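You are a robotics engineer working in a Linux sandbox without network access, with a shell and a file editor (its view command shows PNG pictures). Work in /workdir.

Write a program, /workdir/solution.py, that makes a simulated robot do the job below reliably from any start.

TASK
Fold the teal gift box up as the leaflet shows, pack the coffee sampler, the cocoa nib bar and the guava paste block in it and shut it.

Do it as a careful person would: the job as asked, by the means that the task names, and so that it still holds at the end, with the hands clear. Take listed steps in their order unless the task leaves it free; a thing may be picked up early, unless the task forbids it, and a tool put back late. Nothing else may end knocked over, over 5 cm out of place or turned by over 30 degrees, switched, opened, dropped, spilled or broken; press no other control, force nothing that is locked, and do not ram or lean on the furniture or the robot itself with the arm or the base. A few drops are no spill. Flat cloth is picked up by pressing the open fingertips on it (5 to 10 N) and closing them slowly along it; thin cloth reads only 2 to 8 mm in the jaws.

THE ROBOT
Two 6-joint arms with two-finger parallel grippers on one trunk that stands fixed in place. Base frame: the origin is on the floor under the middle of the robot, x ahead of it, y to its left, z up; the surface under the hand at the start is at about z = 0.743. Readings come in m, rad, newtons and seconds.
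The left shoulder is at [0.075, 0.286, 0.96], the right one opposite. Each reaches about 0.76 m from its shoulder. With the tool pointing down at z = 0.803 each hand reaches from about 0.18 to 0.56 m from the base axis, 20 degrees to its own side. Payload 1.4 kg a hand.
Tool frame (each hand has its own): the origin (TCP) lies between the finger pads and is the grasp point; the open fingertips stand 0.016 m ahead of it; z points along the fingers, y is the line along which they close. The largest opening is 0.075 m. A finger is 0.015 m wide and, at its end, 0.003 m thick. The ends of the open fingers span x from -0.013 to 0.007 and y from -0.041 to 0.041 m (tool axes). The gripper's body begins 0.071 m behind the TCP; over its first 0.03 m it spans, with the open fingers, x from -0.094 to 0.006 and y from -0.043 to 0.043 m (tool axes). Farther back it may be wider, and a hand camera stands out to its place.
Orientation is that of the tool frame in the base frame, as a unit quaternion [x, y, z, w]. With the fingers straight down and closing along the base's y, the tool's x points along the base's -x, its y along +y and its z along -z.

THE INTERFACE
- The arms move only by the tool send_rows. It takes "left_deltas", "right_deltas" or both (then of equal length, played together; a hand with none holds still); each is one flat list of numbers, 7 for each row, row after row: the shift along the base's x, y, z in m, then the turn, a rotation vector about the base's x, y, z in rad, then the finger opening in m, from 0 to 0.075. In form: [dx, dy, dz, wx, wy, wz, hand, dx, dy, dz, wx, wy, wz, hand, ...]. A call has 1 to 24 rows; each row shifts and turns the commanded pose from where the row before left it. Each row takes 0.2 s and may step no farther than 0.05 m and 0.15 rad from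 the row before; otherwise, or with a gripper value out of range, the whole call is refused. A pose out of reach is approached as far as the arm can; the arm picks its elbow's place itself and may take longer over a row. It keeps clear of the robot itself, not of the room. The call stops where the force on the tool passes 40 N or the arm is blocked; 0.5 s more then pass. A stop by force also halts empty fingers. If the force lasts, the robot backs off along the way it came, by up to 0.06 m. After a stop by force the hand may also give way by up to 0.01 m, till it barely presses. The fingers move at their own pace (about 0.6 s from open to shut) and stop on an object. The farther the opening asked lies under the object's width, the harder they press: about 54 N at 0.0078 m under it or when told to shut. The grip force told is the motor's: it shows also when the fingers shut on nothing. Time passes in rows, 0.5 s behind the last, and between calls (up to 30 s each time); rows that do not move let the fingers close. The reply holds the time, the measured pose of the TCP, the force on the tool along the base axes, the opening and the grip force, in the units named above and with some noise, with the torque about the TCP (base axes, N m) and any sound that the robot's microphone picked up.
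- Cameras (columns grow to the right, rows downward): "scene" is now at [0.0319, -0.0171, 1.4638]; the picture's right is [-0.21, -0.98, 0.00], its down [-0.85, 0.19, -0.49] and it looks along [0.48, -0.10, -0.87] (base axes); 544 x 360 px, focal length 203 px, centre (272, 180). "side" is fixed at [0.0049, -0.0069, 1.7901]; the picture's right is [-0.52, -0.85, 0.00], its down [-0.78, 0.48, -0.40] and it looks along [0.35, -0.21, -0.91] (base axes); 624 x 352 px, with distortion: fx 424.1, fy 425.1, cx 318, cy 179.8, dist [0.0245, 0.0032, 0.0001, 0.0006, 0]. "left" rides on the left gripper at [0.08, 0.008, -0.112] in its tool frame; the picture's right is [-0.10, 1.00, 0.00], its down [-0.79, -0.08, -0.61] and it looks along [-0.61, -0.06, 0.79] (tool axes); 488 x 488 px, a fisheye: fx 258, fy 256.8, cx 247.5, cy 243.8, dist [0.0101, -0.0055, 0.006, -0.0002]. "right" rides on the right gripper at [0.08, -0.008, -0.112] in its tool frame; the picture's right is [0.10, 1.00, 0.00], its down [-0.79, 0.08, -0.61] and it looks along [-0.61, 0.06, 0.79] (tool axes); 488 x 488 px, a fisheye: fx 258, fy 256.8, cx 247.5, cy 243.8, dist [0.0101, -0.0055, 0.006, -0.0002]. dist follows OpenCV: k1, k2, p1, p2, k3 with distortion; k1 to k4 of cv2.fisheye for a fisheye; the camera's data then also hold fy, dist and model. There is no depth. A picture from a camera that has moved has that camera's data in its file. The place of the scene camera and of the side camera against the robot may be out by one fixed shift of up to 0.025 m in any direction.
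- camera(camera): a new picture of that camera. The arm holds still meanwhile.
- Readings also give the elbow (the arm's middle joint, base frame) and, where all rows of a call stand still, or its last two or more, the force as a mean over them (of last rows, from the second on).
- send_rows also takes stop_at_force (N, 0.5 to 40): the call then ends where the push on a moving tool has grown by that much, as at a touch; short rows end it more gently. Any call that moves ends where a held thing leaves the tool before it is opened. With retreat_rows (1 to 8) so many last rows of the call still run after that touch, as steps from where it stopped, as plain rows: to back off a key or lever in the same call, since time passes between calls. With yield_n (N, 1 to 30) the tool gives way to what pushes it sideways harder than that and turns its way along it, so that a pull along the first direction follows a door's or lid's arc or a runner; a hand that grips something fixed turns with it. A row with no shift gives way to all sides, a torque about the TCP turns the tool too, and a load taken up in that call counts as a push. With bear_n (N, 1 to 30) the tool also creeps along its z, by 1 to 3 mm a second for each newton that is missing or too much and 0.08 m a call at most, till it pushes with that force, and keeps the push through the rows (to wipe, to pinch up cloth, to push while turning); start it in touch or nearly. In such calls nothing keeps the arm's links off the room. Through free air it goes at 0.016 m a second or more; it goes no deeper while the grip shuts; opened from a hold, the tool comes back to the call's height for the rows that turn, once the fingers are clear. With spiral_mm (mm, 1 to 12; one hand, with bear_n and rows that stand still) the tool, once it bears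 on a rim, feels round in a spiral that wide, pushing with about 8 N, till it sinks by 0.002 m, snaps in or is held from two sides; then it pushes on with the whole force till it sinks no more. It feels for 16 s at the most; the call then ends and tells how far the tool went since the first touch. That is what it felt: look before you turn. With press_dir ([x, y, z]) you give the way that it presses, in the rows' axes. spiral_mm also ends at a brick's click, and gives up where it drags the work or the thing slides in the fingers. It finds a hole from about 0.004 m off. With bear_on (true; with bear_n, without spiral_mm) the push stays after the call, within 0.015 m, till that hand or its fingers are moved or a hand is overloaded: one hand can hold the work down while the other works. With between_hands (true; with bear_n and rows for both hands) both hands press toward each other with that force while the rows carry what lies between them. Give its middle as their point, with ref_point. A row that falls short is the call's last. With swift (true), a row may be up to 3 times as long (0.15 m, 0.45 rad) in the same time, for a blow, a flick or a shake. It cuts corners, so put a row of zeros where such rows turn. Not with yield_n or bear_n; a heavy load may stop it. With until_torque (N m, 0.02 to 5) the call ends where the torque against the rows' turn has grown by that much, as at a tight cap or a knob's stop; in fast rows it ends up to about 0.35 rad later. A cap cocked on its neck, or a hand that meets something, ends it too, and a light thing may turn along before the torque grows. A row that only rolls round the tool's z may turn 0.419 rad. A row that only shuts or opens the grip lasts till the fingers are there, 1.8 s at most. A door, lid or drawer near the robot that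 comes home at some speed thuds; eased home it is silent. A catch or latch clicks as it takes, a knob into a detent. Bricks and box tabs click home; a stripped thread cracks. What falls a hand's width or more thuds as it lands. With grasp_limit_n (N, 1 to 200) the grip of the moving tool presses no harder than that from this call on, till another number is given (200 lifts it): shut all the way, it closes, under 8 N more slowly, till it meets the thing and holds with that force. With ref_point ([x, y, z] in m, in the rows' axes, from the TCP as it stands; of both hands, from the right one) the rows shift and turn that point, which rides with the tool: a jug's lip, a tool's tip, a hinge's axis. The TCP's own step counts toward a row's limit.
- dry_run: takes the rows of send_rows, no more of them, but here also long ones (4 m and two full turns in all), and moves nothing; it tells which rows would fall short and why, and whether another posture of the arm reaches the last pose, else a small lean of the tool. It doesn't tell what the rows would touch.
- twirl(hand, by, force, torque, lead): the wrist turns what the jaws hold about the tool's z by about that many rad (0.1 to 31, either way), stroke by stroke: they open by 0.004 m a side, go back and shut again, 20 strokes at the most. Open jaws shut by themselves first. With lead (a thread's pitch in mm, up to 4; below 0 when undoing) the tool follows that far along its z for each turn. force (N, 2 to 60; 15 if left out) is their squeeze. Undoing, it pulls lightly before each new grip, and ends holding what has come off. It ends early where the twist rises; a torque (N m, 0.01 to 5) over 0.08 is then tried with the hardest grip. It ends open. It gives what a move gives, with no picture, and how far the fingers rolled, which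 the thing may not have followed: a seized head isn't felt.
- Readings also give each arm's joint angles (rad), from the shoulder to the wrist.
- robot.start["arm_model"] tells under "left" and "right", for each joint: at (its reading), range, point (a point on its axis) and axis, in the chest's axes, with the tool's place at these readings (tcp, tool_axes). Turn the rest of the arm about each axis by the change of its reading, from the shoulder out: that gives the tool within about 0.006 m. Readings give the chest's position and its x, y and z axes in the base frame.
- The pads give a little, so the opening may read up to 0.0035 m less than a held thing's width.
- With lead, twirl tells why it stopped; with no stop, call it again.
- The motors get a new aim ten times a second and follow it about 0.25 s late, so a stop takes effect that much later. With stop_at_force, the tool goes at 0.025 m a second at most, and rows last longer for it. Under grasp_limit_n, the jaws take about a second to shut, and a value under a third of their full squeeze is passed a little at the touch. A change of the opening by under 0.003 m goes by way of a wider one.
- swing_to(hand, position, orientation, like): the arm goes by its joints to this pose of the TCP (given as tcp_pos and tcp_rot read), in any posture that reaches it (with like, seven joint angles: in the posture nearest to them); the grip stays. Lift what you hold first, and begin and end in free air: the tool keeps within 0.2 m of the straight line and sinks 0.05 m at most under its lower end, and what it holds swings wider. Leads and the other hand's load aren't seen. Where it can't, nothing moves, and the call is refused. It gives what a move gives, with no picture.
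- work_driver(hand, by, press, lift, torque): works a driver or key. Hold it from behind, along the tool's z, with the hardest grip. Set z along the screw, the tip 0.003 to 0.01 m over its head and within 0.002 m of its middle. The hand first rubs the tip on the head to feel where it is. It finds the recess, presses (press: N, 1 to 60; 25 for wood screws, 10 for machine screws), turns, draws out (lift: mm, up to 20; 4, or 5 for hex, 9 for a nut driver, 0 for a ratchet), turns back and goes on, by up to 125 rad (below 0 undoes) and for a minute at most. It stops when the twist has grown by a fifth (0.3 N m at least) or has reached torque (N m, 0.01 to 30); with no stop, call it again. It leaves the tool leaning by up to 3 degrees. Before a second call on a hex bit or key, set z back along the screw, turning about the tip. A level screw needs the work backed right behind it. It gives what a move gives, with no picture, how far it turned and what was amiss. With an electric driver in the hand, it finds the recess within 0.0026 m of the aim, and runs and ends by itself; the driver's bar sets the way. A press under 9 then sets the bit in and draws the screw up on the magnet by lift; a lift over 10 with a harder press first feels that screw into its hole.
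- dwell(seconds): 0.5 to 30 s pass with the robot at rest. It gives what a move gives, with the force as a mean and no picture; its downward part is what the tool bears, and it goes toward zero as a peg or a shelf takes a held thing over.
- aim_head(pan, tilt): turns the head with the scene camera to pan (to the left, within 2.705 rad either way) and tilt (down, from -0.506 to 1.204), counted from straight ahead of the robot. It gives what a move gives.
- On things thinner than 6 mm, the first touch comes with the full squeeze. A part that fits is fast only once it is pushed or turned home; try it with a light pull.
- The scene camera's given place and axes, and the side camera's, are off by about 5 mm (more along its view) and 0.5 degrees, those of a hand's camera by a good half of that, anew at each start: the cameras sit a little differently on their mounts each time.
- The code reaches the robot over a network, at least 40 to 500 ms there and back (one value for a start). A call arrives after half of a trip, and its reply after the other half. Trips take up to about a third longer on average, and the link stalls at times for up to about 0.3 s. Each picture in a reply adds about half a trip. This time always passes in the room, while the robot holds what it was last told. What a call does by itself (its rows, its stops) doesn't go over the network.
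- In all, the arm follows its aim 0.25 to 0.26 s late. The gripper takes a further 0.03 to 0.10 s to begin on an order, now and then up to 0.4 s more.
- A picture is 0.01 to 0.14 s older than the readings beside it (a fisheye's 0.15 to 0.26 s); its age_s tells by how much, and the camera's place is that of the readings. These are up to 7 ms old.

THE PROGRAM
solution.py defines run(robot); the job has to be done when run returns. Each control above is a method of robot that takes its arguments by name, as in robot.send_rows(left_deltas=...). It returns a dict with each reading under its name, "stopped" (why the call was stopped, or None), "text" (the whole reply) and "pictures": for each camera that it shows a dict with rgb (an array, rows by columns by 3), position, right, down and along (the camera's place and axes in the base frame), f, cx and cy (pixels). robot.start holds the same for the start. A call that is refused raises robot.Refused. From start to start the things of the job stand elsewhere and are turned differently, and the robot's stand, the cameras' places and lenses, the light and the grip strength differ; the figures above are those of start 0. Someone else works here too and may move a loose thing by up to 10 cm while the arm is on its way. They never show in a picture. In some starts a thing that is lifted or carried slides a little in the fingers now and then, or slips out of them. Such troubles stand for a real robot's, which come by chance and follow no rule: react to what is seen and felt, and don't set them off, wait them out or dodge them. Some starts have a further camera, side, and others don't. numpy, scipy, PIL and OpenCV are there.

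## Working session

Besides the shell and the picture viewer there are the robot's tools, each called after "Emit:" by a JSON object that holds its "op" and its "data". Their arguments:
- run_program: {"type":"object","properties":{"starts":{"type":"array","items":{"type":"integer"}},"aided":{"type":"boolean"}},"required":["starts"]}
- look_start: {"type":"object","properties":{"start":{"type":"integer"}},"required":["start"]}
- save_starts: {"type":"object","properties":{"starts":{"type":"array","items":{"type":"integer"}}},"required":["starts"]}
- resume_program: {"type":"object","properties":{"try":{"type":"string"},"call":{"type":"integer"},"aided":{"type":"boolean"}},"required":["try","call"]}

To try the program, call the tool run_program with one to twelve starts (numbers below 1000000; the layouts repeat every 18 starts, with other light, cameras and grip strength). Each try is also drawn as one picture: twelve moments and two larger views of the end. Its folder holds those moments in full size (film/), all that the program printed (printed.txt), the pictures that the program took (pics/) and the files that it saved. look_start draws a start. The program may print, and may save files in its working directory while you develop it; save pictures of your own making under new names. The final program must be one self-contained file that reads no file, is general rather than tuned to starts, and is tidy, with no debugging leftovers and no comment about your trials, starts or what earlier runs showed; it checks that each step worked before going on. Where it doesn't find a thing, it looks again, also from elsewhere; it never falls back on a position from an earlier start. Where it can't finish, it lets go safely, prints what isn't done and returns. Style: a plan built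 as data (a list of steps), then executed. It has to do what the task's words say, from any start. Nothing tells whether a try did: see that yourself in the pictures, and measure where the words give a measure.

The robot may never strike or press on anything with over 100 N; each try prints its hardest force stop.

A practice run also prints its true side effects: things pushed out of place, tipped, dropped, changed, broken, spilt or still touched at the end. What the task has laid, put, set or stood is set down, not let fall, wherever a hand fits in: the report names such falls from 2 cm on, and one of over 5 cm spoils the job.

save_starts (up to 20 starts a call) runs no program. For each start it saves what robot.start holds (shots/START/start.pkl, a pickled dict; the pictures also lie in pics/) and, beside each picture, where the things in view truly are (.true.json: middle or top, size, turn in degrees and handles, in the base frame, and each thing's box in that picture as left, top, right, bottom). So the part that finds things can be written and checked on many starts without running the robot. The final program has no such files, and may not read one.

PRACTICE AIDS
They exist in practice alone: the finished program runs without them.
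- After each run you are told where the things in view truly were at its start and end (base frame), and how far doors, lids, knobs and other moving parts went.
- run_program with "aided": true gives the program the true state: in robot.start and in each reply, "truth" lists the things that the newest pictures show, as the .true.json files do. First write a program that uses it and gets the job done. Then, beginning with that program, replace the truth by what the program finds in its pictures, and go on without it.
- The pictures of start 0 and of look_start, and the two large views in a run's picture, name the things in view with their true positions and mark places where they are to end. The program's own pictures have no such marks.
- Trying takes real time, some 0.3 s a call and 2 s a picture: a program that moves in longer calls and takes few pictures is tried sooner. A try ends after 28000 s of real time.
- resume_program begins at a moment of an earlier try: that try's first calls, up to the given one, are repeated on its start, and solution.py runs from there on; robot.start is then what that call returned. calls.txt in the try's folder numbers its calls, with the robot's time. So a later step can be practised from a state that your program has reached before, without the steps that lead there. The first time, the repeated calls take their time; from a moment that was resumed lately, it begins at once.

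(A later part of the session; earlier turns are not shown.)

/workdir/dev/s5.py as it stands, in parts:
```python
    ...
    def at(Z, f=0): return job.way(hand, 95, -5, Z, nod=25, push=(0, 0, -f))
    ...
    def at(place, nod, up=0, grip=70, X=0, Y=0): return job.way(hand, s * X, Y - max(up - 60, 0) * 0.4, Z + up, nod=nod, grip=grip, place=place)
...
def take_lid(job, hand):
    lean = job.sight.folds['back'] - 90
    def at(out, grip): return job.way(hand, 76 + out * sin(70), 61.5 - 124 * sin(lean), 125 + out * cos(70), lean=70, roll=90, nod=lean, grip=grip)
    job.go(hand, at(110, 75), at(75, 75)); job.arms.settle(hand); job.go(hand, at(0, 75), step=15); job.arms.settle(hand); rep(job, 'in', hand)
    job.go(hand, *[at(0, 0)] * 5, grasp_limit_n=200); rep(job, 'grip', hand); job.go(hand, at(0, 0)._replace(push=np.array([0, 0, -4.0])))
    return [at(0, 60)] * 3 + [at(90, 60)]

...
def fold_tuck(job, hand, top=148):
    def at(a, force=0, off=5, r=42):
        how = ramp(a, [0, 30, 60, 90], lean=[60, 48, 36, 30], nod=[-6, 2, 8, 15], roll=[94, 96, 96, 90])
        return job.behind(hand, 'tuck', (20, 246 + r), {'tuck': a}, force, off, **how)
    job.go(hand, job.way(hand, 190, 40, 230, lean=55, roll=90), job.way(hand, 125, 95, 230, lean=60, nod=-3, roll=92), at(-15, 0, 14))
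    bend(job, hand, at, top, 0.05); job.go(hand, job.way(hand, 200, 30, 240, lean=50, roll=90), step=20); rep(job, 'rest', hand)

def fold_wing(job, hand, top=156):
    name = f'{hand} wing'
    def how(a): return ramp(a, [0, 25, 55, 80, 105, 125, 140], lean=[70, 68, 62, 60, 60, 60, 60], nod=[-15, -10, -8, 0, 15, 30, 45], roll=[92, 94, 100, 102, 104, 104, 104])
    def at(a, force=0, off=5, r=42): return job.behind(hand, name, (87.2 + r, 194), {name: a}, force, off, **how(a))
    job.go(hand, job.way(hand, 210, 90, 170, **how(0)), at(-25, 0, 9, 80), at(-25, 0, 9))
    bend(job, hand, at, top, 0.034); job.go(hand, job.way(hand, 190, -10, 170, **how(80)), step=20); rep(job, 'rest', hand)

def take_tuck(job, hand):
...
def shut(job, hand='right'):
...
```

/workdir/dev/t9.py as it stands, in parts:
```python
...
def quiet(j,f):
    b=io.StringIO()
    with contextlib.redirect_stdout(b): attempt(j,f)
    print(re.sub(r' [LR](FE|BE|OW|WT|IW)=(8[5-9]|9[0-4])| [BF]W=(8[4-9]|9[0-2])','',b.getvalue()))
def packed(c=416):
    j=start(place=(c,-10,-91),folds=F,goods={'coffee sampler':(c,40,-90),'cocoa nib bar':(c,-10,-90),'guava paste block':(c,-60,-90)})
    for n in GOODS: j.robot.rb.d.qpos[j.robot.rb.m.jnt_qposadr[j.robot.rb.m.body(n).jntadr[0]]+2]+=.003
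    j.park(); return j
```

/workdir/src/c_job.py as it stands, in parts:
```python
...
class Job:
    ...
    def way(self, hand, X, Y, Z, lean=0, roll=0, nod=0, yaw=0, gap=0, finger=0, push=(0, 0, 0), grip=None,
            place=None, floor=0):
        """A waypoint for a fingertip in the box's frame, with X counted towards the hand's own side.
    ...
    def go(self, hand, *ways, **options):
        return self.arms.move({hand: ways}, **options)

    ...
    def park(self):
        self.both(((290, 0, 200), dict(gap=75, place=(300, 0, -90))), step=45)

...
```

```bash
cd /workdir/dev; for f in s5.py e27.py t9.py sim.sh lg.sh v.py e13.py e21.py e24.py e25.py e26.py; do echo "#### $f"; cat $f; done
```

```text
#### s5.py

def press_top(job, hand):
    def at(Z, f=0): return job.way(hand, 95, -5, Z, nod=25, push=(0, 0, -f))
    job.go(hand, at(120), at(80)); job.arms.settle(hand); job.go(hand, at(68), at(68, 10), at(68, 20), step=8); rep(job, 'p20', hand)
    job.go(hand, at(72), at(110), job.way(hand, 260, -30, 170, gap=75))

SIZES = {'coffee sampler': (46, 85, 20), 'cocoa nib bar': (40, 88, 16), 'guava paste block': (42, 70, 17)}
def pack(job, name, spot, X0, X1):
    width, _, height = SIZES[name]; hand = 'left' if spot[1] > 0 else 'right'; s = SIDE[hand]; Z = max(height - 12, 5)
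    def at(place, nod, up=0, grip=70, X=0, Y=0): return job.way(hand, s * X, Y - max(up - 60, 0) * 0.4, Z + up, nod=nod, grip=grip, place=place)
    def margin(place, nod): return min(joints_for(hand, *at(place, nod, up)[:2], job.arms.errors[hand])[1] for up in (0, 70))
    place, nod = max((((*spot[:2], spot[2] + flip), nod) for flip in (0, 180) for nod in (22, 28, 34, 40)), key=lambda c: min(margin(*c), 0.3) - c[1] / 500)
    log(name, place, nod, margin(place, nod))
    job.go(hand, at(place, nod, 120), at(place, nod, 40), step=40); job.arms.settle(hand); job.go(hand, at(place, nod), step=12); job.arms.settle(hand)
    job.go(hand, *[at(place, nod, grip=0)] * 6, grasp_limit_n=25); gap = job.arms.opening(hand); rep(job, 'grip', hand)
    job.go(hand, at(place, nod, 40, 0), at(place, nod, 120, 0), at(None, nod, 120, 0, s * 260, 0), at(None, nod, 120, 0, X0, 4), at(None, nod, 75, 0, X0, 4)); job.arms.settle(hand); rep(job, 'over', hand)
    job.go(hand, at(None, nod, 30, 0, X0, 4), step=15); job.arms.settle(hand); rep(job, 'low', hand)
    job.go(hand, at(None, nod, 6, 0, X0, 4), at(None, nod, 4, 0, X1, 4), at(None, nod, 2, 0, X1, 4), step=8); rep(job, 'down', hand)
    job.go(hand, *[at(None, nod, 3, gap + 7, X1, 4)] * 3, at(None, nod, 30, gap + 7, X1, 4), step=10); job.go(hand, at(None, nod, 110, gap + 7, X1, 4), job.way(hand, 260, -30, 170, gap=75)); rep(job, 'out', hand)
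    T = truth(job); b = true_place(job)
    log([(n[:5], (rot_z(b[2]).T @ (np.array(T[n]['centre']) * 1e3 - [*b[:2], 743])).round(), round(wrap(2 * (T[n]['yaw'] - b[2])) / 2), T[n]['tilt']) for n in SIZES if n in T])

def take_lid(job, hand):
    lean = job.sight.folds['back'] - 90
    def at(out, grip): return job.way(hand, 76 + out * sin(70), 61.5 - 124 * sin(lean), 125 + out * cos(70), lean=70, roll=90, nod=lean, grip=grip)
    job.go(hand, at(110, 75), at(75, 75)); job.arms.settle(hand); job.go(hand, at(0, 75), step=15); job.arms.settle(hand); rep(job, 'in', hand)
    job.go(hand, *[at(0, 0)] * 5, grasp_limit_n=200); rep(job, 'grip', hand); job.go(hand, at(0, 0)._replace(push=np.array([0, 0, -4.0])))
    return [at(0, 60)] * 3 + [at(90, 60)]

def bend(job, hand, at, top, strength):
    """One fingertip bends a flap over and back while the other hand, gripping the card, braces against it."""
    other = OTHER[hand]; hold = job.arms.way[other]
    def move(*steps):
        ways = [at(a, force) for a, force in steps]
        braces = [hold._replace(push=hold.push - w.push, point=hold.R.T @ (w.p + w.R @ w.point - hold.p)) for w in ways]
        job.arms.move({hand: ways, other: braces}, step=10)
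    for a in np.linspace(0, top, 9)[1:]:
        move((a - top / 16, strength * (a - top / 16 + 18)), (a, strength * (a + 18))); rep(job, f'a{a:.0f} {job.arms.miss(hand, job.arms.way[hand]).round()} {job.arms.miss(other, job.arms.way[other]).round()}', hand)
        job.arms.correct(hand, other, most=20)
    job.arms.settle(hand, other, within=2, most=20); rep(job, 'top', hand); job.arms.wait(10)
    for h in HANDS: job.arms.trim[h] *= 0.3
    move((top - 20, strength * top * 0.5), (top * 0.7, strength * top * 0.15), (top * 0.55, 0), (top * 0.42, 0)); job.go(other, hold)

def fold_tuck(job, hand, top=148):
    def at(a, force=0, off=5, r=42):
        how = ramp(a, [0, 30, 60, 90], lean=[60, 48, 36, 30], nod=[-6, 2, 8, 15], roll=[94, 96, 96, 90])
        return job.behind(hand, 'tuck', (20, 246 + r), {'tuck': a}, force, off, **how)
    job.go(hand, job.way(hand, 190, 40, 230, lean=55, roll=90), job.way(hand, 125, 95, 230, lean=60, nod=-3, roll=92), at(-15, 0, 14))
    bend(job, hand, at, top, 0.05); job.go(hand, job.way(hand, 200, 30, 240, lean=50, roll=90), step=20); rep(job, 'rest', hand)

def fold_wing(job, hand, top=156):
    name = f'{hand} wing'
    def how(a): return ramp(a, [0, 25, 55, 80, 105, 125, 140], lean=[70, 68, 62, 60, 60, 60, 60], nod=[-15, -10, -8, 0, 15, 30, 45], roll=[92, 94, 100, 102, 104, 104, 104])
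    def at(a, force=0, off=5, r=42): return job.behind(hand, name, (87.2 + r, 194), {name: a}, force, off, **how(a))
    job.go(hand, job.way(hand, 210, 90, 170, **how(0)), at(-25, 0, 9, 80), at(-25, 0, 9))
    bend(job, hand, at, top, 0.034); job.go(hand, job.way(hand, 190, -10, 170, **how(80)), step=20); rep(job, 'rest', hand)

def take_tuck(job, hand):
    def at(a, out, grip, off=0):
        w = job.behind(hand, 'tuck', (50, 246 + 26), {'tuck': a}, off=off, lean=42, roll=90, nod=62, grip=grip)
        return w._replace(p=w.p - w.R[:, 2] * out)
    a = job.sight.folds['tuck']
    job.go(hand, at(a, 90, 75), at(a, 60, 75)); job.arms.settle(hand); job.go(hand, at(a, 0, 75), step=15); rep(job, 'in', hand)
    job.go(hand, at(a, 0, 40), at(66, 0, 20), *[at(66, 0, 0)] * 4, grasp_limit_n=200); rep(job, 'grip', hand); job.go(hand, at(66, 0, 0)._replace(push=np.array([0, 0, -4.0])))
    return [at(70, 0, 50)] * 3 + [at(70, 80, 50)]

def shut(job, hand='right'):
    def pinch(lid, tuck, gap=None, up=0, reach=None, press=0):
        """Both fingertips astride the lid's front edge, as far down either face."""
        R, t = folded({**job.sight.folds, 'lid': lid})['lid']; _, Y, Z = R @ [0, 246.1, 0] + t
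        half = 90 - tuck / 2; nod = lid + job.sight.folds['back'] - 90 - half
        span = 2 * reach * sin(half) + 3 * cos(half); deep = reach * cos(half) - 1.5 * sin(half) - up; tilt = max(nod, -22)
        return job.way(hand, 10, Y + deep * sin(tilt), Z - deep * cos(tilt), lean=15, roll=90, nod=tilt, grip=gap or span, push=(0, 0, -press))
    a = job.sight.folds['tuck']
    job.go(hand, job.way(hand, 150, 30, 250, lean=25, roll=90, grip=24), pinch(0, a, up=50, reach=14), pinch(0, a, up=20, reach=14)); job.arms.settle(hand)
    job.go(hand, pinch(0, a, reach=14, press=2), step=8); rep(job, 'ridge', hand)
    for lid, reach in ((15, 14), (30, 20), (42, 30), (52, 38)): job.go(hand, pinch(lid, 88, reach=reach, press=1.5), step=10); rep(job, f'lid{lid}', hand)
    job.arms.settle(hand); snap(job, 'scene', 'half')
    for lid, tuck in ((52, 100), (52, 110), (54, 120), (62, 120), (70, 118)): job.go(hand, *[pinch(lid, tuck, reach=38, press=1.5)] * 3, step=6); rep(job, f'lid{lid} tuck{tuck}', hand)
    job.go(hand, *[pinch(72, 118, 60, reach=38)] * 3, pinch(72, 118, 60, 50, reach=38)); rep(job, 'off', hand)
    def top(Z, press=0): return job.way(hand, 0, -35, Z, lean=15, roll=90, nod=10, push=(0, 0, -press))
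    job.go(hand, top(160), top(160), top(160), top(70), top(68, 8), top(68, 16), step=10); rep(job, 'pressed', hand); job.arms.wait(10); job.go(hand, top(72), top(130), step=10); rep(job, 'shut', hand)
#### e27.py
def main(j):
    cheat(j); j.sight.folds.update(front=88, back=85, lid=0, tuck=0)
    for h in HANDS: press_top(j, h)
    look(j, 'clicked'); save(j, 'clicked'); T0 = truth(j)
    for n, X0, X1 in (('coffee sampler', -48, -52), ('cocoa nib bar', 8, 0), ('guava paste block', 48, 48)):
        t = T0[n]; pack(j, n, (t['centre'][0] * 1e3 + j.gauge[0], t['centre'][1] * 1e3 + j.gauge[1], t['yaw']), X0, X1); cheat(j)
    look(j, 'packed'); save(j, 'packed')
    off = take_lid(j, 'left'); fold_tuck(j, 'right'); j.sight.folds['tuck'] = 84; fold_wing(j, 'right'); off2 = take_tuck(j, 'right'); j.go('left', *off); fold_wing(j, 'left'); j.go('right', *off2)
    look(j, 'flaps'); save(j, 'flaps'); shut(j); look(j, 'shut')
#### t9.py
exec(''.join(open(f).read() for f in('s1.py','s2.py','s3.py','s4.py','s5.py',EXP)))
F={'BW':86,'FW':88,**{h+k:90 for h in'LR' for k in('FE','BE','OW','WT','IW')}}
import re,io,contextlib
def quiet(j,f):
    b=io.StringIO()
    with contextlib.redirect_stdout(b): attempt(j,f)
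    print(re.sub(r' [LR](FE|BE|OW|WT|IW)=(8[5-9]|9[0-4])| [BF]W=(8[4-9]|9[0-2])','',b.getvalue()))
def packed(c=416):
    j=start(place=(c,-10,-91),folds=F,goods={'coffee sampler':(c,40,-90),'cocoa nib bar':(c,-10,-90),'guava paste block':(c,-60,-90)})
    for n in GOODS: j.robot.rb.d.qpos[j.robot.rb.m.jnt_qposadr[j.robot.rb.m.body(n).jntadr[0]]+2]+=.003
    j.park(); return j
#### sim.sh
#!/bin/bash
python3 rep.py | sed -E 's/ ?LIW=1[123] LWT=1[123]//; s/ ?[lr]F.:base=[0-9]+//g; s/ F\[[^]]*\]//' | grep -v '^ *$'
#### lg.sh
#!/bin/bash
d=$(ls -d /workdir/runs/* | tail -1); sed -E 's/ [LR][BF]E=(8[789]|9[012])\b//g; s/ RLW=-10//; s/ [LR]OW=90//g; s/ [LR]IW=1[678]\b//g' $d/log.txt | cut -c1-${1:-200}
#### v.py
import sys,glob,pickle,cv2,numpy as np
def lastrun(): return sorted(glob.glob('/workdir/runs/*'),key=lambda p:int(p.split('/')[-1].split('_')[0]))[-1]
def mont(ims,cols,w=None):
    H=max(i.shape[0] for i in ims);W=max(i.shape[1] for i in ims)
    ims=[cv2.copyMakeBorder(i,0,H-i.shape[0],0,W-i.shape[1],0) for i in ims]
    while len(ims)%cols: ims.append(np.zeros_like(ims[0]))
    return np.vstack([np.hstack(ims[i:i+cols]) for i in range(0,len(ims),cols)])
if __name__=='__main__':
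    d=lastrun() if sys.argv[1]=='-' else glob.glob('/workdir/runs/'+sys.argv[1]+'*')[0]
    fs=sorted(glob.glob(d+'/shot*.pkl')); cols=int(sys.argv[2]); sc=float(sys.argv[3])
    sel=sys.argv[4:]
    if sel:
        out=[]
        for a in sel:
            if a[0].isdigit():
                lo,hi=(a.split('-')+[a])[:2]; out+=[f for f in fs if int(lo)<=int(f.split('shot')[-1][:3])<=int(hi)]
            else: out+=[f for f in fs if a in f.split('/')[-1]]
        fs=out
    ims=[]
    for f in fs:
        r=pickle.load(open(f,'rb')); n,c=list(r['pictures'].items())[0]; im=c['rgb']
        if n in('left','right'): im=im[:400]
        im=(255*(im/255.)**0.8).astype(np.uint8)
        k=sc*488/im.shape[1]
        im=cv2.resize(im,None,fx=k,fy=k,interpolation=cv2.INTER_CUBIC if k>1 else cv2.INTER_AREA)
        cv2.putText(im,f.split('/')[-1][4:-4],(3,14),0,0.5,(255,255,0),1); ims.append(im)
    cv2.imwrite('/workdir/pics/a.png',mont(ims,cols)[...,::-1])
#### e13.py

def main(j):
    W=j.way; j.park(); j.find_blank(); log(j.sight.note,j.sight.place)
    j.calibrate([((130,-20,150),dict(lean=10)),((110,40,110),dict(lean=25,roll=70))],place=(340,0,-90)); log(j.sight.note,j.sight.place); gauge(j)
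    h='right'; goal=np.array([350.,0,-90])
    j.go('left',W('left',260,0,150,gap=75,place=goal),step=45)
    j.go(h,W(h,0,0,40,gap=75)); j.go(h,W(h,0,0,3,gap=75),W(h,0,0,3,gap=75,push=(0,0,-8)),step=12); rep(j,'press',h)
    d=rot_z(-90).T@np.r_[(goal-j.sight.place)[:2],0]; d*=3/np.linalg.norm(d)
    j.go(h,W(h,0,0,3,gap=75,push=d+(0,0,-8)),W(h,0,0,3,gap=75,push=d+(0,0,-8),place=goal),step=12); rep(j,'drag',h)
    p,R=j.arms.pose(h); j.go(h,Way(p,R,75,np.zeros(3)),Way(p+[0,0,60],R,75,np.zeros(3))); rep(j,'up',h)
    j.sight.box_moved(20,4); cheat(j)
    j.calibrate([((110,-40,130),dict(lean=5)),((170,0,50),dict(lean=-10)),((90,-90,60),dict(lean=20,roll=90)),((120,90,60),dict(lean=35,nod=15))]); log(j.sight.note,j.sight.place); gauge(j)
    j.go('left',W('left',260,0,150,gap=75),step=45)
    j.go(h,W(h,45,-54.5,25,roll=90,gap=75,finger=1)); save(j,'cal'); snap(j,h,'above')
    P=dict(roll=90,gap=75,finger=1,nod=2.3)
    j.go(h,W(h,45,-54.5,3,**P),W(h,45,-54.5,3,push=(0,0,-20),**P),step=8); rep(j,'land',h,1); log(j.tip(h,-1)); snap(j,h,'land')
    P.update(gap=71,grip=0)
    j.go(h,W(h,45,-54.5,3,push=(0,0,-20),**P),W(h,45,-54.5,3,push=(0,0,-20),**P),grasp_limit_n=12); j.arms.reply=j.robot.dwell(seconds=1); rep(j,'shut',h,1); log(j.robot.last['right_grip_force']); snap(j,h,'shut')
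    for n in(-4,-10,-20,-30,-40):
        P.update(nod=n); j.go(h,W(h,45,-54.5,3,push=(0,0,-20),**P)); rep(j,f'nod{n}',h,1)
    snap(j,h,'top'); P.update(grip=75)
    j.go(h,W(h,45,-54.5,3,push=(0,0,-5),**P),W(h,45,-54.5,3,push=(0,0,-5),**P),W(h,45,-75,50,**P)); rep(j,'rest',h,1); snap(j,h,'rest')
#### e21.py
def away(j, hand): j.go(hand, j.way(hand, 260, -30, 170, gap=75), step=45)
def sides(j):
    j.sight.folds = dict.fromkeys(list(PANELS)[1:], 0.0); cheat(j)
    for h in HANDS:
        away(j, OTHER[h]); pinch_up(j, h, 160, 0, 70, dict(lean=-42), finger=-1); cheat(j)
    away(j, 'right'); save(j, 'sides')
def fw(j): front_wall(j); j.sight.folds['front'] = 85; cheat(j); save(j, 'fw'); snap(j, 'scene', 'fw')
def bw(j): back_wall(j); j.sight.folds['back'] = 83; cheat(j); save(j, 'bw')
def ears2(j):
    for h in ('right', 'left'):
        ears(j, h); cheat(j); save(j, 'ears' + h[0]); snap(j, 'scene', 'ears')
def rolls(j):
    for h in ('right', 'left'):
        roll(j, h); cheat(j); save(j, 'roll' + h[0]); snap(j, 'scene', 'roll')
def main(j):
    sides(j); fw(j); bw(j); ears2(j); rolls(j)
#### e24.py
def away(j, hand): j.go(hand, j.way(hand, 260, -30, 170, gap=75), step=45)
def backp(j, rest, most):
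    for k in range(4):
        a = j.sight.folds['back']
        if a > rest: break
        pinch(j, 'right', 118, 53.5, 'nod', 1, int(min(56, most - a)), 62, a, roll=90, finger=-1); cheat(j)
    leave(j, 'right')
def b1(j):
    away(j, 'left'); backp(j, 30, 78); look(j, 'b1'); save(j, 'b1')
    drag(j, np.array([370, 0, -90])); look(j, 'out'); save(j, 'out')
def f1(j):
    for k in range(5):
        a = j.sight.folds['front']
        if a > 42: break
        pinch(j, 'left', 62, -54.5, 'nod', -1, 44, 64, a, roll=90, finger=1); cheat(j)
    leave(j, 'left'); look(j, 'f1'); save(j, 'f1')
def f2(j): front_wall(j); look(j, 'fw'); save(j, 'fw')
def b2(j): backp(j, 42, 78); look(j, 'b2'); save(j, 'b2')
def b3(j): back_wall(j); look(j, 'bw'); save(j, 'bw')
def ears2(j):
    for h in ('right', 'left'):
        ears(j, h); look(j, 'ears' + h[0]); save(j, 'ears' + h[0])
def rolls(j):
    for h in ('right', 'left'):
        roll(j, h); look(j, 'roll' + h[0]); save(j, 'roll' + h[0])
def main(j):
    j.sight.folds.update(front=85, back=80); ears2(j); rolls(j)
#### e25.py
def ear_grip(job, hand, end, grip=50, up=0, wall=90, press=0):
    inward, high = 40, 24
    Y, Z = 61.5 + high * cos(wall) - inward * sin(wall), 1.5 + high * sin(wall) + inward * cos(wall)
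    nod = (40 if end > 0 else 22) - end * (90 - wall)
    return job.way(hand, 94, end * Y - up * sin(nod) * 0.6, Z + up, nod=nod, grip=grip, push=(0, 0, -press))
def square(job):
    ends = {'left': 1, 'right': -1}; walls = {'left': job.sight.folds['back'], 'right': job.sight.folds['front']}
    def both(*specs, **k): job.arms.move({h: [ear_grip(job, h, ends[h], **{'wall': walls[h], **s}) for s in specs] for h in HANDS}, **k)
    both(dict(up=90), dict(up=45)); job.arms.settle(*HANDS); both(dict(), step=15); job.arms.settle(*HANDS); rep(job, 'in', 'left'); rep(job, 'in', 'right')
    both(*[dict(grip=0)] * 4, grasp_limit_n=200); rep(job, 'grip', 'left'); rep(job, 'grip', 'right')
    both(dict(grip=0, wall=91, press=3), dict(grip=0, wall=92, press=6), step=8); rep(job, 'up', 'left'); rep(job, 'up', 'right')
    job.go('right', *[ear_grip(job, 'right', -1, 40)] * 3, ear_grip(job, 'right', -1, 40, 70)); rep(job, 'off', 'right')
def roll(job, hand):
    T = range(8)
    def at(t, off=4, **own):
        outer, bend = np.interp(t, T, [0, 25, 55, 85, 90, 90, 90, 90]), np.interp(t, T, [0, 32, 42, 52, 62, 95, 125, 150])
        folds = {f'{hand} outer': outer, f'{hand} top': max(bend - 50, bend / 4), f'{hand} inner': min(50, bend * 0.75)}
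        how = {**ramp(t, T, nod=[12, 20, 25, 25, 25, 25, 25, 25], lean=[56, 50, 32, 15, 12, 3, 0, 0], gap=[0, 0, 0, 0, 44, 48, 44, 34],
                      force=[0, 1, 1.5, 2, 2.5, 3, 3, 2], spot=[212, 212, 204, 194, 194, 200, 208, 216]), **own}
        return job.behind(hand, f'{hand} inner', (how.pop('spot'), -5), folds, off=off, finger=-1, floor=8, **how)
    job.go(hand, at(0, -90, spot=255), at(0, -20, spot=250))
    job.go(hand, at(0, -3, spot=245), at(0, -3), step=10); rep(job, 'under', hand, -1)
    for t in range(1, 8):
        job.go(hand, at(t - 0.5), at(t), step=8); rep(job, f'roll{t}', hand, -1)
    job.arms.wait(4); rep(job, 'waited', hand, -1); home(job, hand)
def home(job, hand):
    def at(Z, gap, f=0, grip=None, Y=22, nod=42): return job.way(hand, 100 + (gap - 10) / 6, Y, Z, nod=nod, gap=gap, grip=grip, finger=1, push=(0, 0, -f))
    job.go(hand, at(24, 32, Y=10, nod=35), at(24, 26), step=8); rep(job, 'deep', hand, 1)
    job.go(hand, at(24, 18), *[at(24, 10, grip=0)] * 7, grasp_limit_n=9); rep(job, 'squeezed', hand, 1)
    for f in (0, 8, 15, 22):
        job.go(hand, at(16, 10, f, 0), at(16, 10, f, 0)); rep(job, f'palm{f}', hand, 1)
        if 'click' in job.arms.reply['text']: break
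    job.go(hand, at(16, 10, 22, 0)); rep(job, 'more', hand, 1)
    job.go(hand, *[at(18, 10, 4, 0)] * 2, grasp_limit_n=30)
def let_go(job, hand):
    w = job.arms.way[hand]; w = w._replace(grip=32, push=np.zeros(3))
    job.go(hand, w, w, w, w._replace(p=w.p - w.R[:, 2] * 80)); rep(job, 'rest', hand, -1)
def ears(job, hand):
    come, press, leave = holder(job, OTHER[hand], 45, 0, 12, lean=32, nod=10)
    job.go(OTHER[hand], *come); job.go(OTHER[hand], *press, step=10)
    ear(job, hand, 1, 142); cheat(job); ear(job, hand, -1, 140); cheat(job)
    job.go(OTHER[hand], *leave)
def main(j):
    square(j); save(j, 'sq'); roll(j, 'right'); save(j, 'rollr'); let_go(j, 'left'); roll(j, 'left'); let_go(j, 'left'); let_go(j, 'right'); look(j, 'rolled'); save(j, 'rolled')
#### e26.py
exec_ = None
def let_go(job, hand):
    w = job.arms.way[hand]; w = w._replace(grip=32, push=np.zeros(3))
    job.go(hand, w, w, w, w._replace(p=w.p - w.R[:, 2] * 80)); rep(job, 'rest', hand, -1)
def press_top(job, hand):
    def at(Z, f=0): return job.way(hand, 95, -5, Z, nod=25, roll=0, lean=0, push=(0, 0, -f))
    job.go(hand, at(120), at(80)); job.arms.settle(hand); job.go(hand, at(68), at(68, 8), step=8); rep(job, 'p8', hand)
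    job.go(hand, at(68, 15)); rep(job, 'p15', hand); job.go(hand, at(68, 25)); rep(job, 'p25', hand); job.go(hand, at(72), at(110)); rep(job, 'off', hand)
def hold_side(job, hand):
    def at(Z, g, f=0): return job.way(hand, 94.5, 5 - (Z - 25) * 0.47, Z, nod=25, grip=g, push=(0, 0, -f))
    job.go(hand, at(110, 45), at(25, 45), step=20); job.go(hand, *[at(25, 6)] * 4, at(25, 6, 5)); rep(job, 'held', hand)
def straddle(job, hand):
    a0 = job.sight.folds[f'{hand} outer']
    def at(a, r=50, gap=62, out=4, **k):
        return job.behind(hand, f'{hand} outer', (98.1 + r, 0), {f'{hand} outer': a}, off=out, gap=gap, finger=1, lean=90 - a, nod=25, **k)
    job.go(hand, at(a0, 120, 75, 12), at(a0, 55, 75, 12), step=20); rep(job, 'over', hand, 1)
    job.go(hand, at(a0, 55, 66), at(70, 53), at(90), step=12); rep(job, 'up', hand, 1)
    job.go(hand, at(90, 40, 50), at(90, 32, 36), step=8); rep(job, 't6', hand, 1)
def home(job, hand):
    def at(Y, Z, nod, gap, f=0): return job.way(hand, 102, Y, Z, nod=nod, gap=gap, finger=1, push=(0, 0, -f))
    job.go(hand, at(15, 24, 38, 32), at(25, 17, 47, 26), step=8); rep(job, 'deep', hand, 1)
    for f in (0, 8, 14): job.go(hand, at(25, 13, 47, 26, f), at(25, 13, 47, 26, f)); rep(job, f'palm{f}', hand, 1)
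    for g in (18, 12, 8): job.go(hand, *[at(25, 13, 47, g, 14)] * 3); rep(job, f'g{g}', hand, 1)
def main(j):
    cheat(j); j.go('right', j.way('right', 260, -30, 170, gap=75)); press_top(j, 'left'); cheat(j); hold_side(j, 'left'); cheat(j); straddle(j, 'right'); save(j, 't6'); home(j, 'right'); snap(j, 'left', 'home'); snap(j, 'scene', 'home')
    let_go(j, 'right'); let_go(j, 'left'); look(j, 'rolled'); save(j, 'rolled')
```

```bash
cd /workdir/dev; python3 - <<'E'
s=open('s5.py').read()
s=s.replace("lean=[70, 68, 62, 60, 60, 60, 60], nod=[-15, -10, -8, 0, 15, 30, 45]","lean=[68, 68, 62, 60, 60, 60, 60], nod=[-6, -6, -5, 0, 15, 30, 45]")
s=s.replace("job.go(hand, job.way(hand, 210, 90, 170, **how(0)), at(-25, 0, 9, 80), at(-25, 0, 9))","job.go(hand, job.way(hand, 210, 70, 170, **how(0)), at(-15, 0, 9, 75), at(-20, 0, 9))")
open('s5.py','w').write(s)
E
cat stub.py | head -150; cat rep.py
```

```text
import sys,pickle,json,glob,os,runpy,numpy as np
from scipy.spatial.transform import Rotation as Rot
s=int(sys.argv[1]); st=pickle.load(open(f'/workdir/shots/{s}/start.pkl','rb'))
th={}
for f in glob.glob(f'/workdir/shots/{s}/pics/*.true.json'):
    for t in json.load(open(f))['things']: th.setdefault(t['name'],t)
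st['truth']=list(th.values())
class R:
    Refused=RuntimeError
    start=st
    def __init__(s): s.r=dict(st); s.r['text']=''
    def send_rows(s,**k):
        s.r=dict(s.r)
        for h in('left','right'):
            if h+'_deltas' in k:
                D=np.reshape(k[h+'_deltas'],(-1,7)); p=np.array(s.r[h+'_tcp_pos']); q=Rot.from_quat(s.r[h+'_tcp_rot'])
                assert len(D)<=24
                for d in D:
                    assert np.linalg.norm(d[:3])<=.05 and np.linalg.norm(d[3:6])<=.15,d
                    p=p+d[:3]; q=Rot.from_rotvec(d[3:6])*q
                s.r[h+'_tcp_pos']=list(p); s.r[h+'_tcp_rot']=list(q.as_quat()); s.r['time']+=.2*len(D)+.7
        return s.r
    def camera(s,camera): return {'pictures':{camera:st['pictures'][camera]}}
    def dwell(s,seconds): return s.r
    def aim_head(s,**k): return s.r
    def dry_run(s,**k): return {'text':''}
os.makedirs('/tmp/stub',exist_ok=True); os.chdir('/tmp/stub'); r=R()
runpy.run_path(sys.argv[2] if len(sys.argv)>2 else '/workdir/solution.py')['run'](r); print('ok',r.r['time'])
"""My own rough physics stand-in (from measured sizes), for designing moves."""
import mujoco,sys,pickle,glob,os,io,traceback
SRC=''.join(open(f).read() for f in sorted(glob.glob('/workdir/src/[a-e]_*.py')))
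exec(SRC)
np.set_printoptions(precision=1,suppress=True,linewidth=200)
from scipy.spatial import ConvexHull
S=lambda v:' '.join(f'{x:.6g}' for x in np.ravel(v))
def panels():
    P=[('base',None,(0,0),None,[(-96.6,-60),(96.6,-60),(96.6,60),(-96.6,60)])]
    R=lambda x0,x1,y0,y1:[(x0,y0),(x1,y0),(x1,y1),(x0,y1)]
    P+=[('front wall','base',(0,-61.5),(-1,0,0),R(-93.5,93.5,-125.3,-63)),('back wall','base',(0,61.5),(1,0,0),R(-93.5,93.5,63,125.1)),
        ('lid','back wall',(0,126.6),(1,0,0),R(-85.7,85.7,128.1,244.6)),('tuck flap','lid',(0,246.1),(1,0,0),[(-81,247.6),(81,247.6),(81,286),(72,301.5),(63,304),(-63,304),(-72,301.5),(-81,286)])]
    for s,n in((1,'right'),(-1,'left')):
        M=lambda p:[(s*x,y) for x,y in p]; ax=(0,-s,0)
        for t,w in((-1,'front'),(1,'back')): P.append((f'{n} {w} ear',w+' wall',(s*95,0),ax,M([(x,t*y) for x,y in[(96.5,64),(147,64),(150,67),(150,107.5),(126,122),(96.5,124)]])))
        P+=[(n+' outer wall','base',(s*98.1,0),ax,M(R(99.6,161.7,-62.5,62.5))),(n+' wall top',n+' outer wall',(s*163.2,0),ax,M(R(164.7,168.5,-58.7,58.7))),
            (n+' inner wall',n+' wall top',(s*170,0),ax,M([(171.5,-58.7),(230,-56),(230,56),(171.5,58.7)])),
            (n+' lid wing','lid',(s*87.2,0),ax,M([(88.7,128.5),(99,131.5),(110,137.5),(120,147),(128,157),(141,179),(141,219),(88.7,238)]))]
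    return P
PAN=panels(); SEC=[(0,-9,4,2),(28,-36,5,6.5),(45,-60,5,14),(58,-92,6,21),(80,-92,6,24)]
GOODS={'coffee sampler':(46,85,20),'cocoa nib bar':(40,88,16),'guava paste block':(42,70,17)}
def build(place,goods,mu):
    meshes=[]; verts={}
    def mesh(name,v,attr): v=np.array(v,float)/1e3; meshes.append(f'<mesh name="{name}" vertex="{S(v)}"/>'); return f'<geom name="{name}" type="mesh" mesh="{name}" {attr}/>'
    def panel(name):
        _,par,o,ax,poly=next(p for p in PAN if p[0]==name); po=next((p[2] for p in PAN if p[0]==par),None)
        g=mesh(name,[(x-o[0],y-o[1],z) for x,y in poly for z in(-1.5,1.5)],'density="160" contype="1" conaffinity="1"'); kids=''.join(panel(p[0]) for p in PAN if p[1]==name)
        if par is None: return f'<body name="base" pos="{place[0]/1e3} {place[1]/1e3} 0.7445" euler="0 0 {np.radians(place[2])}"><freejoint/>{g}{kids}</body>'
        L=np.ptp(np.array(poly)@np.abs(ax[:2])); k=0.4*L/190*(.6 if 'inner' in name else 1.3 if 'top' in name else 1); hi=2.1 if 'top' in name or 'inner' in name else 3.05
        return f'<body name="{name}" pos="{(o[0]-po[0])/1e3} {(o[1]-po[1])/1e3} 0"><joint name="{name}" axis="{S(ax)}" stiffness="{k}" damping="{k*.03}" armature="2e-5" range="-1.7 {hi}"/>{g}{kids}</body>'
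    def arm(h):
        q0=np.array([0,0,np.pi/2,0,np.pi/2,0]); p,R,P,A=forward(h,q0); x=''; prev=np.zeros(3)
        for i in range(6):
            kp=STIFFNESS[i]/1e3; x+=f'<body name="{h}{i}" pos="{S((P[i]-prev)/1e3)}"><inertial pos="0 0 0" mass="{[1,1,1,.4,.3,.3][i]}" diaginertia=".002 .002 .002"/><joint name="{h}{i}" axis="{S(A[i])}" stiffness="{kp}" damping="{kp*.07}" frictionloss="{kp*STICTION[i]}" solreffriction=".004 1" solimpfriction=".99 .999 .001" armature="{.03 if i<3 else .003}"/>'; prev=P[i]
            if i in(3,4): x+=f'<geom name="{h[0]}wrist{i}" type="sphere" size=".04" contype="1" conaffinity="1"/>'
        a='contype="1" conaffinity="1" mass=".03"'; x+=f'<body name="{h}" pos="{S((p-prev)/1e3)}" quat="{S(np.roll(Rotation.from_matrix(R).as_quat(),1))}">'
        bx=lambda n,x0,x1,y0,y1,h0,h1:mesh(h[0]+n,[(X,Y,16-H) for X in(x0,x1) for Y in(y0,y1) for H in(h0,h1)],a); c=-8*SIDE[h]
        x+=bx('palm',-94,6,-43,43,84,117)+bx('motor',-74,-14,-30,30,117,160)+bx('cam',66,106,c-17,c+17,116,156)+bx('stalk',-14,70,c-8,c+8,135,152)
        for s in(1,-1):
            x+=f'<body name="{h}f{s}"><joint name="{h}f{s}" type="slide" axis="0 {s} 0" range="-.001 .0376" damping="150" armature="1"/>'
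            for i in range(4): x+=mesh(f'{h[0]}F{"+" if s*-SIDE[h]>0 else "-"}{i}',[(X,s*Y,16-H) for H,x0,x1,t in SEC[i:i+2] for X in(x0,x1) for Y in(0,t)],a+f' friction="{mu[1]}"')
            x+='</body>'
        return x+'</body>'*7
    body=panel('base')+arm('left')+arm('right')
    for n,(x,y,a) in goods.items(): body+=f'<body name="{n}" pos="{x/1e3} {y/1e3} {.743+GOODS[n][2]/2e3}" euler="0 0 {np.radians(a)}"><freejoint/><geom name="{n}" type="box" size="{S(np.array(GOODS[n])/2e3)}" mass=".05"/></body>'
    eq=''.join(f'<joint joint1="{h}f1" joint2="{h}f-1" solref=".004 1"/>' for h in HANDS); ex=''.join(f'<exclude body1="{h}f1" body2="{h}f-1"/><exclude body1="{h}" body2="{h}4"/><exclude body1="{h}" body2="{h}3"/><exclude body1="{h}3" body2="{h}4"/><exclude body1="{h} outer wall" body2="{h} inner wall"/>' for h in HANDS)
    return f'''<mujoco><compiler angle="radian"/><option timestep="0.001" integrator="implicitfast" cone="elliptic" impratio="10"/><default><geom friction="{mu[0]}" solref=".003 1" solimp=".99 .999 .0005"/></default><asset>{''.join(meshes)}</asset>
<worldbody><geom name="table" type="plane" size="1 1 .1" pos="0 0 .743" friction="{mu[2]}"/><geom name="platform" type="box" size=".15 .5 .008" pos="0 0 .885"/>{body}</worldbody><equality>{eq}</equality><contact>{ex}</contact></mujoco>'''
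short=lambda n:''.join(w[0] for w in n.split()).upper() if ' ' in n else n
class Sim:
    Refused=RuntimeError
    def __init__(s,place=(350,0,-90),folds={},goods={},seed=None,mu=(.5,.75,.35),err=1.):
        s.m=m=mujoco.MjModel.from_xml_string(build(place,goods,mu)); s.d=d=mujoco.MjData(m); s.goods=goods
        s.cr=[p[0] for p in PAN[1:]]; s.ci=np.array([m.joint(n).qposadr[0] for n in s.cr]); s.cmd={}; s.lim=dict(left=54.,right=54.); s.g={}; s.hits={}; s.frames=[]; s.lock=set(); s.off={}
        s.q0=np.array([0,0,np.pi/2,0,np.pi/2,0]); s.qi={h:m.joint(h+'0').qposadr[0]+np.arange(6) for h in HANDS}; s.vi={h:m.joint(h+'0').dofadr[0]+np.arange(6) for h in HANDS}
        for n,a in folds.items(): i=s.ci[[short(c) for c in s.cr].index(n)]; d.qpos[i]=m.qpos_spring[i]=np.radians(a)
        rng=np.random.default_rng(seed)
        for h in HANDS:
            s.cmd[h]=(np.array([300,-290.*SIDE[h],960]),DOWN); q=inverse(h,*s.cmd[h])[0]; d.qpos[s.qi[h]]=m.qpos_spring[s.qi[h]]=q-s.q0; s.g[h]=75
            for f in(1,-1): d.joint(f'{h}f{f}').qpos=.0375
            s.off[h]=np.zeros(6) if seed is None else rng.normal(size=6)*[.003,.002,.002,.004,.004,.008]*err
        s.gj={h:[m.joint(f'{h}f{f}') for f in(1,-1)] for h in HANDS}; s.armv=np.concatenate([np.r_[s.vi[h],[j.dofadr[0] for j in s.gj[h]]] for h in HANDS]); s.names=[m.geom(i).name for i in range(m.ngeom)]
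        s.aim={h:d.qpos[s.qi[h]].copy() for h in HANDS}; mujoco.mj_forward(m,d); s.tick(10); s.start=s.reply()
    def force(s,h):
        q=s.d.qpos[s.qi[h]]; p,R,P,A=forward(h,q+s.q0); J=np.vstack([np.cross(A,p-P).T/1e3,A.T]); return -np.linalg.lstsq(J.T,STIFFNESS/1e3*(s.m.qpos_spring[s.qi[h]]-q-.07*s.d.qvel[s.vi[h]]),rcond=.01)[0]
    def tick(s,n):
        m,d=s.m,s.d; f=np.zeros(6)
        for _ in range(n):
            d.qfrc_applied[s.armv]=d.qfrc_bias[s.armv]
            for h in HANDS:
                m.qpos_spring[s.qi[h]]+=(s.aim[h]-m.qpos_spring[s.qi[h]])*.07; g=sum(d.qpos[j.qposadr[0]] for j in s.gj[h])*1e3; e=s.g[h]-g-(8 if s.g[h]<.5 else 0)
                for j in s.gj[h]: d.qfrc_applied[j.dofadr[0]]+=np.clip(e*(3 if abs(e)<2 else 6.9),-s.lim[h],20)
            th=d.qpos[s.ci]; st=m.qpos_spring[s.ci]; y=.24; tgt=np.where(th>y,.57*(th-y),-9); slow=np.where(th>y,.6*(th-.045),-9)
            st=np.maximum(st,tgt); st+=np.maximum(slow-st,0)*.01/3; st=np.minimum(st,th+.2)
            for h in HANDS:
                i=[s.cr.index(f'{h} {n}') for n in('outer wall','wall top','inner wall')]
                if h in s.lock or th[i].min()>1.3 and th[i].sum()>4.6: s.lock.add(h); st[i]=np.pi/2; m.jnt_stiffness[[m.joint(s.cr[k]).id for k in i]]=5
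            m.qpos_spring[s.ci]=st; mujoco.mj_step(m,d,10)
            if _%5==0:
                for k,(a,b) in enumerate(d.contact.geom):
                    a,b=s.names[a],s.names[b]; hand=lambda n:n[0] in'lr' and ' ' not in n and n!='lid'
                    if hand(b): a,b=b,a
                    if hand(a): mujoco.mj_contactForce(m,d,k,f); key=(a[:3] if a[1]=='F' and a[3] in'01' else a)+':'+short(b); s.hits[key]=max(s.hits.get(key,0),f[0])
    def reply(s,stopped=None):
        d=s.d; r=dict(time=d.time,stopped=stopped,text=stopped or'',pictures={})
        for h in HANDS:
            p,R=forward(h,d.qpos[s.qi[h]]+s.q0-s.off[h])[:2]; F=s.force(h); r.update({h+'_tcp_pos':p/1e3,h+'_tcp_rot':Rotation.from_matrix(R).as_quat(),h+'_force':F[:3],h+'_torque':F[3:],h+'_grip_width':sum(d.qpos[j.qposadr[0]] for j in s.gj[h]),h+'_grip_force':0})
        T=[]
        for n in['base',*s.goods]: b=d.body(n); R=b.xmat.reshape(3,3); T.append(dict(name='teal gift box' if n=='base' else n,centre=b.xpos.round(4),yaw=round(np.degrees(np.arctan2(R[1,0],R[0,0])),1),tilt=int(np.degrees(np.arccos(min(1,R[2,2]))))))
        r['truth']=T+[dict(name='teal gift box '+n,now=np.degrees(d.qpos[i])) for n,i in zip(s.cr,s.ci)]; return r
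    def send_rows(s,grasp_limit_n=None,**k):
        D={h:np.reshape(k[h+'_deltas'],(-1,7)) for h in HANDS if h+'_deltas' in k}; s.tick(10)
        for i in range(len(next(iter(D.values())))):
            for t in range(2):
                for h,r in D.items():
                    if grasp_limit_n: s.lim[h]=min(54,grasp_limit_n*.8)
                    p,R=s.cmd[h]; s.cmd[h]=(p+r[i,:3]*500,turn(r[i,3:6]/2)@R); s.aim[h]=inverse(h,*s.cmd[h])[0]-s.q0+s.off[h]; s.g[h]=r[i,6]*1e3
                s.tick(10)
            if any(np.linalg.norm(s.force(h)[:3])>40 for h in HANDS):
                for h in HANDS: s.aim[h]=s.d.qpos[s.qi[h]].copy(); s.cmd[h]=forward(h,s.aim[h]+s.q0-s.off[h])[:2]
                s.tick(50); return s.reply(f'force stop in row {i}')
            if len(D[h])<3 and i==len(D[h])-1 and any(abs(s.g[h]-sum(s.d.qpos[j.qposadr[0]] for j in s.gj[h])*1e3)>3 for h in D): s.tick(80)
        s.tick(50); return s.reply()
    def dwell(s,seconds):
        s.tick(50); th=s.d.qpos[s.ci]; st=s.m.qpos_spring[s.ci]; s.m.qpos_spring[s.ci]=st+np.maximum(np.where(th>.24,.6*(th-.045),-9)-st,0)*(1-np.exp(-seconds/3)); s.tick(30); s.d.time+=seconds; return s.reply()
    def camera(s,camera): return {'pictures':{camera:None}}
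    def aim_head(s,**k): return s.reply()
    def draw(s,tag,views=((-60,25),)):
        m,d=s.m,s.d; c=d.body('base').xpos+[0,0,.07]; out=[]
        for az,el in views:
            V=rot_x(el-90)@rot_z(90+az); im=np.full((300,380,3),235,np.uint8); Z=np.full((300,380),-9.)
            for g in range(2,m.ngeom):
                if m.geom_type[g]==7: i=m.geom_dataid[g]; v=m.mesh_vert[m.mesh_vertadr[i]:][:m.mesh_vertnum[i]]
                elif m.geom_type[g]==6: v=np.array([[a,b,e] for a in(-1,1) for b in(-1,1) for e in(-1,1)])*m.geom_size[g]
                else: continue
                v=(v@d.geom_xmat[g].reshape(3,3).T+d.geom_xpos[g]-c)@V.T; H=ConvexHull(v); n=s.names[g]; col=np.array((200,190,60) if n in s.cr+['base'] else (60,60,220) if n in s.goods else (120,120,120) if n[0]=='r' else (110,150,190))
                for t,e in zip(H.simplices,H.equations):
                    if e[2]<.02: continue
                    k=np.zeros((300,380),np.uint8); cv2.fillConvexPoly(k,np.int32(v[t,:2]*[850,-850]+[190,160]),1); y,x=np.nonzero(k); z=np.minimum(-(e[0]*(x-190)/850-e[1]*(y-160)/850+e[3])/e[2],v[t,2].max()); ok=z>Z[y,x]
                    Z[y[ok],x[ok]]=z[ok]; im[y[ok],x[ok]]=col*(.65+.35*e[:3]@[.4,.7,.6])
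            im[(np.abs(cv2.Laplacian(Z,-1))>.012)]=30; cv2.putText(im,str(tag),(3,14),0,.5,(0,0,0)); s.frames.append(im)
DBG=open('/workdir/dev/dbg.py').read(); exec(DBG); _rep=rep; QUIET=False; DRAW=(); VIEWS=((-60,25),)
def log(*a):
    if not QUIET: print(*a)
def rep(j,tag='',hand=None,finger=0):
    s=j.robot.rb; _rep(j,tag,hand,finger)
    if s.hits: log('       ',*[f'{k}={v:.0f}' for k,v in s.hits.items() if v>.3]); s.hits={}
    if str(tag) in DRAW: s.draw(tag,VIEWS)
def snap(*a): pass
def save(*a): pass
def start(**k):
    j=begin(Sim(**k)); j.sight.state[:]=0; j.gauge=np.zeros(3); cheat(j)
    for h in HANDS: j.arms.restart(h,75)
    return j
def show(j,cols=4):
    F=j.robot.rb.frames
    if F: F+=[F[0]*0]*(-len(F)%cols); cv2.imwrite('/workdir/pics/a.png',np.vstack([np.hstack(F[i:i+cols]) for i in range(0,len(F),cols)]))
def setq(j,folds=None,**ways):
    s=j.robot.rb; m,d=s.m,s.d; mg=9
    if folds is not None:
        d.qpos[s.ci]=0
        for n,a in folds.items(): d.qpos[s.ci[[short(c) for c in s.cr].index(n)]]=np.radians(a)
    for h,w in ways.items():
        q,k=inverse(h,w.p,w.R); mg=min(mg,k); d.qpos[s.qi[h]]=q-s.q0
        for f in(1,-1): d.joint(f'{h}f{f}').qpos=w.grip/2e3
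    mujoco.mj_kinematics(m,d); return mg
def clr(j,h,skip=(),other=False):
    s=j.robot.rb; m,d=s.m,s.d; N=s.names; hand=lambda n:n[0] in'lr' and ' ' not in n and n!='lid'; out=[]
    A=[i for i,n in enumerate(N) if hand(n) and n[0]==h[0]]; B=[i for i,n in enumerate(N) if not hand(n) or other and n[0]!=h[0]]
    for a in A:
        for b in B:
            if b>0 and np.linalg.norm(d.geom_xpos[a]-d.geom_xpos[b])>m.geom_rbound[a]+m.geom_rbound[b]+.03: continue
            key=N[a][1:]+':'+short(N[b])
            v=mujoco.mj_geomDistance(m,d,a,b,.04,None)*1e3
            if N[a][1]=='F' and N[a][3]=='0' and (short(N[b]) in skip or b==0) and v>-1: continue
            out.append((round(v,1),key))
    return sorted(out)
SHORT={'front':'FW','back':'BW','lid':'lid','tuck':'TF',**{f'{h} {a}':h[0].upper()+b for h in HANDS for a,b in(('front ear','FE'),('back ear','BE'),('wing','LW'),('outer','OW'),('top','WT'),('inner','IW'))}}
def dp(j,hand,steps,wayf,foldf,skip,leans,nods,rolls,cap=14,smooth=.04,others={},most=99):
    import itertools
    G=np.array(list(itertools.product(leans,nods,rolls)),float); Rs=Rotation.from_matrix([j.way(hand,0,0,0,lean=a,nod=b,roll=c).R for a,b,c in G]).as_quat(); D=np.degrees(2*np.arccos(np.clip(np.abs(Rs@Rs.T),0,1)))
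    def one(a,g):
        mg=setq(j,{SHORT[k]:v for k,v in {**j.sight.folds,**foldf(a)}.items()},**others,**{hand:wayf(a,lean=g[0],nod=g[1],roll=g[2])})
        return mg,([x for x in clr(j,hand,skip,bool(others)) if x[0]!=0]+[(40,'')] if mg>.1 else [(-30,'ik')])
    cost=0; back=[]
    for a in steps:
        c=np.array([(cap-min(cap,cl[0][0],mg*50))**2/cap for mg,cl in(one(a,g) for g in G)])
        T=np.add(cost,np.zeros(len(G)))[:,None]+smooth*D**2/30+(D>most)*99; back.append(T.argmin(0)); cost=T.min(0)+c
    k=cost.argmin(); out=[]
    for b in back[::-1]: out.append(G[k]); k=b[k]
    for a,g in zip(steps,out[::-1]): mg,cl=one(a,g); print(a,'lean,nod,roll',g,round(mg,2),cl[:3])
def attempt(j,f,*a,**k):
    try: f(j,*a,**k)
    except Trouble as e: log('TROUBLE',e,traceback.format_exc().count('\n') and traceback.extract_tb(sys.exc_info()[2])[1].lineno); rep(j,'trouble')
if __name__=='__main__': exec(sys.stdin.read())
```

```bash
cd /workdir/dev; time ./sim.sh <<'EOF'
EXP='e27.py'; exec(open('t9.py').read())
def m(j):
    j.sight.folds.update(front=88, back=86, lid=0, tuck=0)
    off = take_lid(j, 'left'); fold_tuck(j, 'right'); j.sight.folds['tuck'] = 84; fold_wing(j, 'right'); off2 = take_tuck(j, 'right'); j.go('left', *off); fold_wing(j, 'left'); j.go('right', *off2)
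    j.park(); shut(j)
quiet(packed(400), m)
EOF
```

```text
3 in l[ 76  70 125] g75 box[401  -9 -90]
4 grip l[ 76  71 125] g3 box[400  -8 -91]
        lF+:lid=46 lF-:lid=18 lF+:LLW=24 lF+2:LLW=20 lF+3:LLW=11 lF-:LLW=82 lF-2:LLW=30 lF-3:LLW=36
7 a18 [0. 1. 0.] [-1.  0.  0.] r[ 21  68 227] g-3 box[400  -8 -91] lid=2 TF=18
        lF+:lid=5 lF-:lid=12 lF+:LLW=5 lF+2:LLW=3 lF+3:LLW=3 lF-:LLW=5 lF-2:LLW=4 lF-3:LLW=2 rF-2:TF=1 rF-:TF=1 rF+:TF=1
8 a37 [-4.  0. -1.] [1. 0. 1.] r[ 20  60 225] g-3 box[400  -8 -91] TF=28
        lF+:lid=6 lF-:lid=16 rF-:TF=1 rF+:TF=3 lF+:LLW=5 lF+2:LLW=2 lF+3:LLW=1 lF-:LLW=5 lF-2:LLW=3 lF-3:LLW=0
9 a56 [-3. -1. -2.] [2. 0. 1.] r[ 19  48 218] g-3 box[400  -7 -91] TF=47
        lF+:lid=9 lF-:lid=19 rF+:TF=4 lF+:LLW=11 lF+2:LLW=8 lF+3:LLW=5 lF-:LLW=4 lF-2:LLW=4 lF-3:LLW=4
10 a74 [-5. -1. -3.] [1. 0. 1.] r[ 19  41 208] g-3 box[400  -7 -91] lid=2 TF=66
        lF+:lid=10 lF-:lid=20 rF+:TF=6 lF+:LLW=10 lF+2:LLW=8 lF+3:LLW=5 lF-:LLW=4 lF-2:LLW=4 lF-3:LLW=4
11 a92 [-5. -1. -5.] [ 1. -0.  1.] r[ 19  37 197] g-3 box[400  -7 -91] lid=2 TF=84
        lF+:lid=10 lF-:lid=19 rF+:TF=7 lF+:LLW=11 lF+2:LLW=8 lF+3:LLW=5 lF-:LLW=7 lF-2:LLW=5 lF-3:LLW=4
12 a111 [-5. -1. -5.] [-0. -0.  1.] r[ 19  38 184] g-3 box[400  -7 -91] lid=2 TF=104
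        lF+:lid=6 lF-:lid=6 rF+:TF=8 lF+:LLW=4 lF+2:LLW=2 lF+3:LLW=2 lF-:LLW=6 lF-2:LLW=3 lF-3:LLW=1
13 a130 [-5. -1. -8.] [-1. -0.  0.] r[ 19  42 173] g-3 box[399  -8 -90] lid=2 TF=122
        lF+:lid=32 lF-:lid=6 rF+:TF=9 lF+:LLW=5 lF+2:LLW=4 lF+3:LLW=4 lF-:LLW=8 lF-2:LLW=3 lF-3:LLW=2 rF-:TF=10
14 a148 [-5. -2. -8.] [-1. -0.  0.] r[ 18  50 163] g-3 box[398  -8 -90] lid=2 TF=143
        lF+:lid=48 lF-:lid=17 rF-:TF=12 lF+:LLW=4 lF+2:LLW=4 lF+3:LLW=7 lF-:LLW=14 lF-2:LLW=2 lF-3:LLW=1
17 top r[ 19  49 162] g-3 box[398  -9 -89] lid=2 TF=144
        lF+:lid=52 lF-:lid=18 rF-:TF=11 lF+:LLW=2 lF+2:LLW=3 lF+3:LLW=7 lF-:LLW=15 lF-2:LLW=3
21 rest r[200  29 239] g-3 box[399  -7 -90] lid=2 TF=85
        lF+:lid=50 lF-:lid=18 rF-:TF=10 lF+3:LLW=5 lF-:LLW=15 lF-2:LLW=2 lF+2:LLW=3 lF+:LLW=4 lF-3:LLW=2 rF+:TF=3
TROUBLE the right hand cannot reach 4
21 trouble  box[399  -7 -90] lid=2 TF=85
real	0m21.188s
user	0m21.051s
sys	0m0.129s
```

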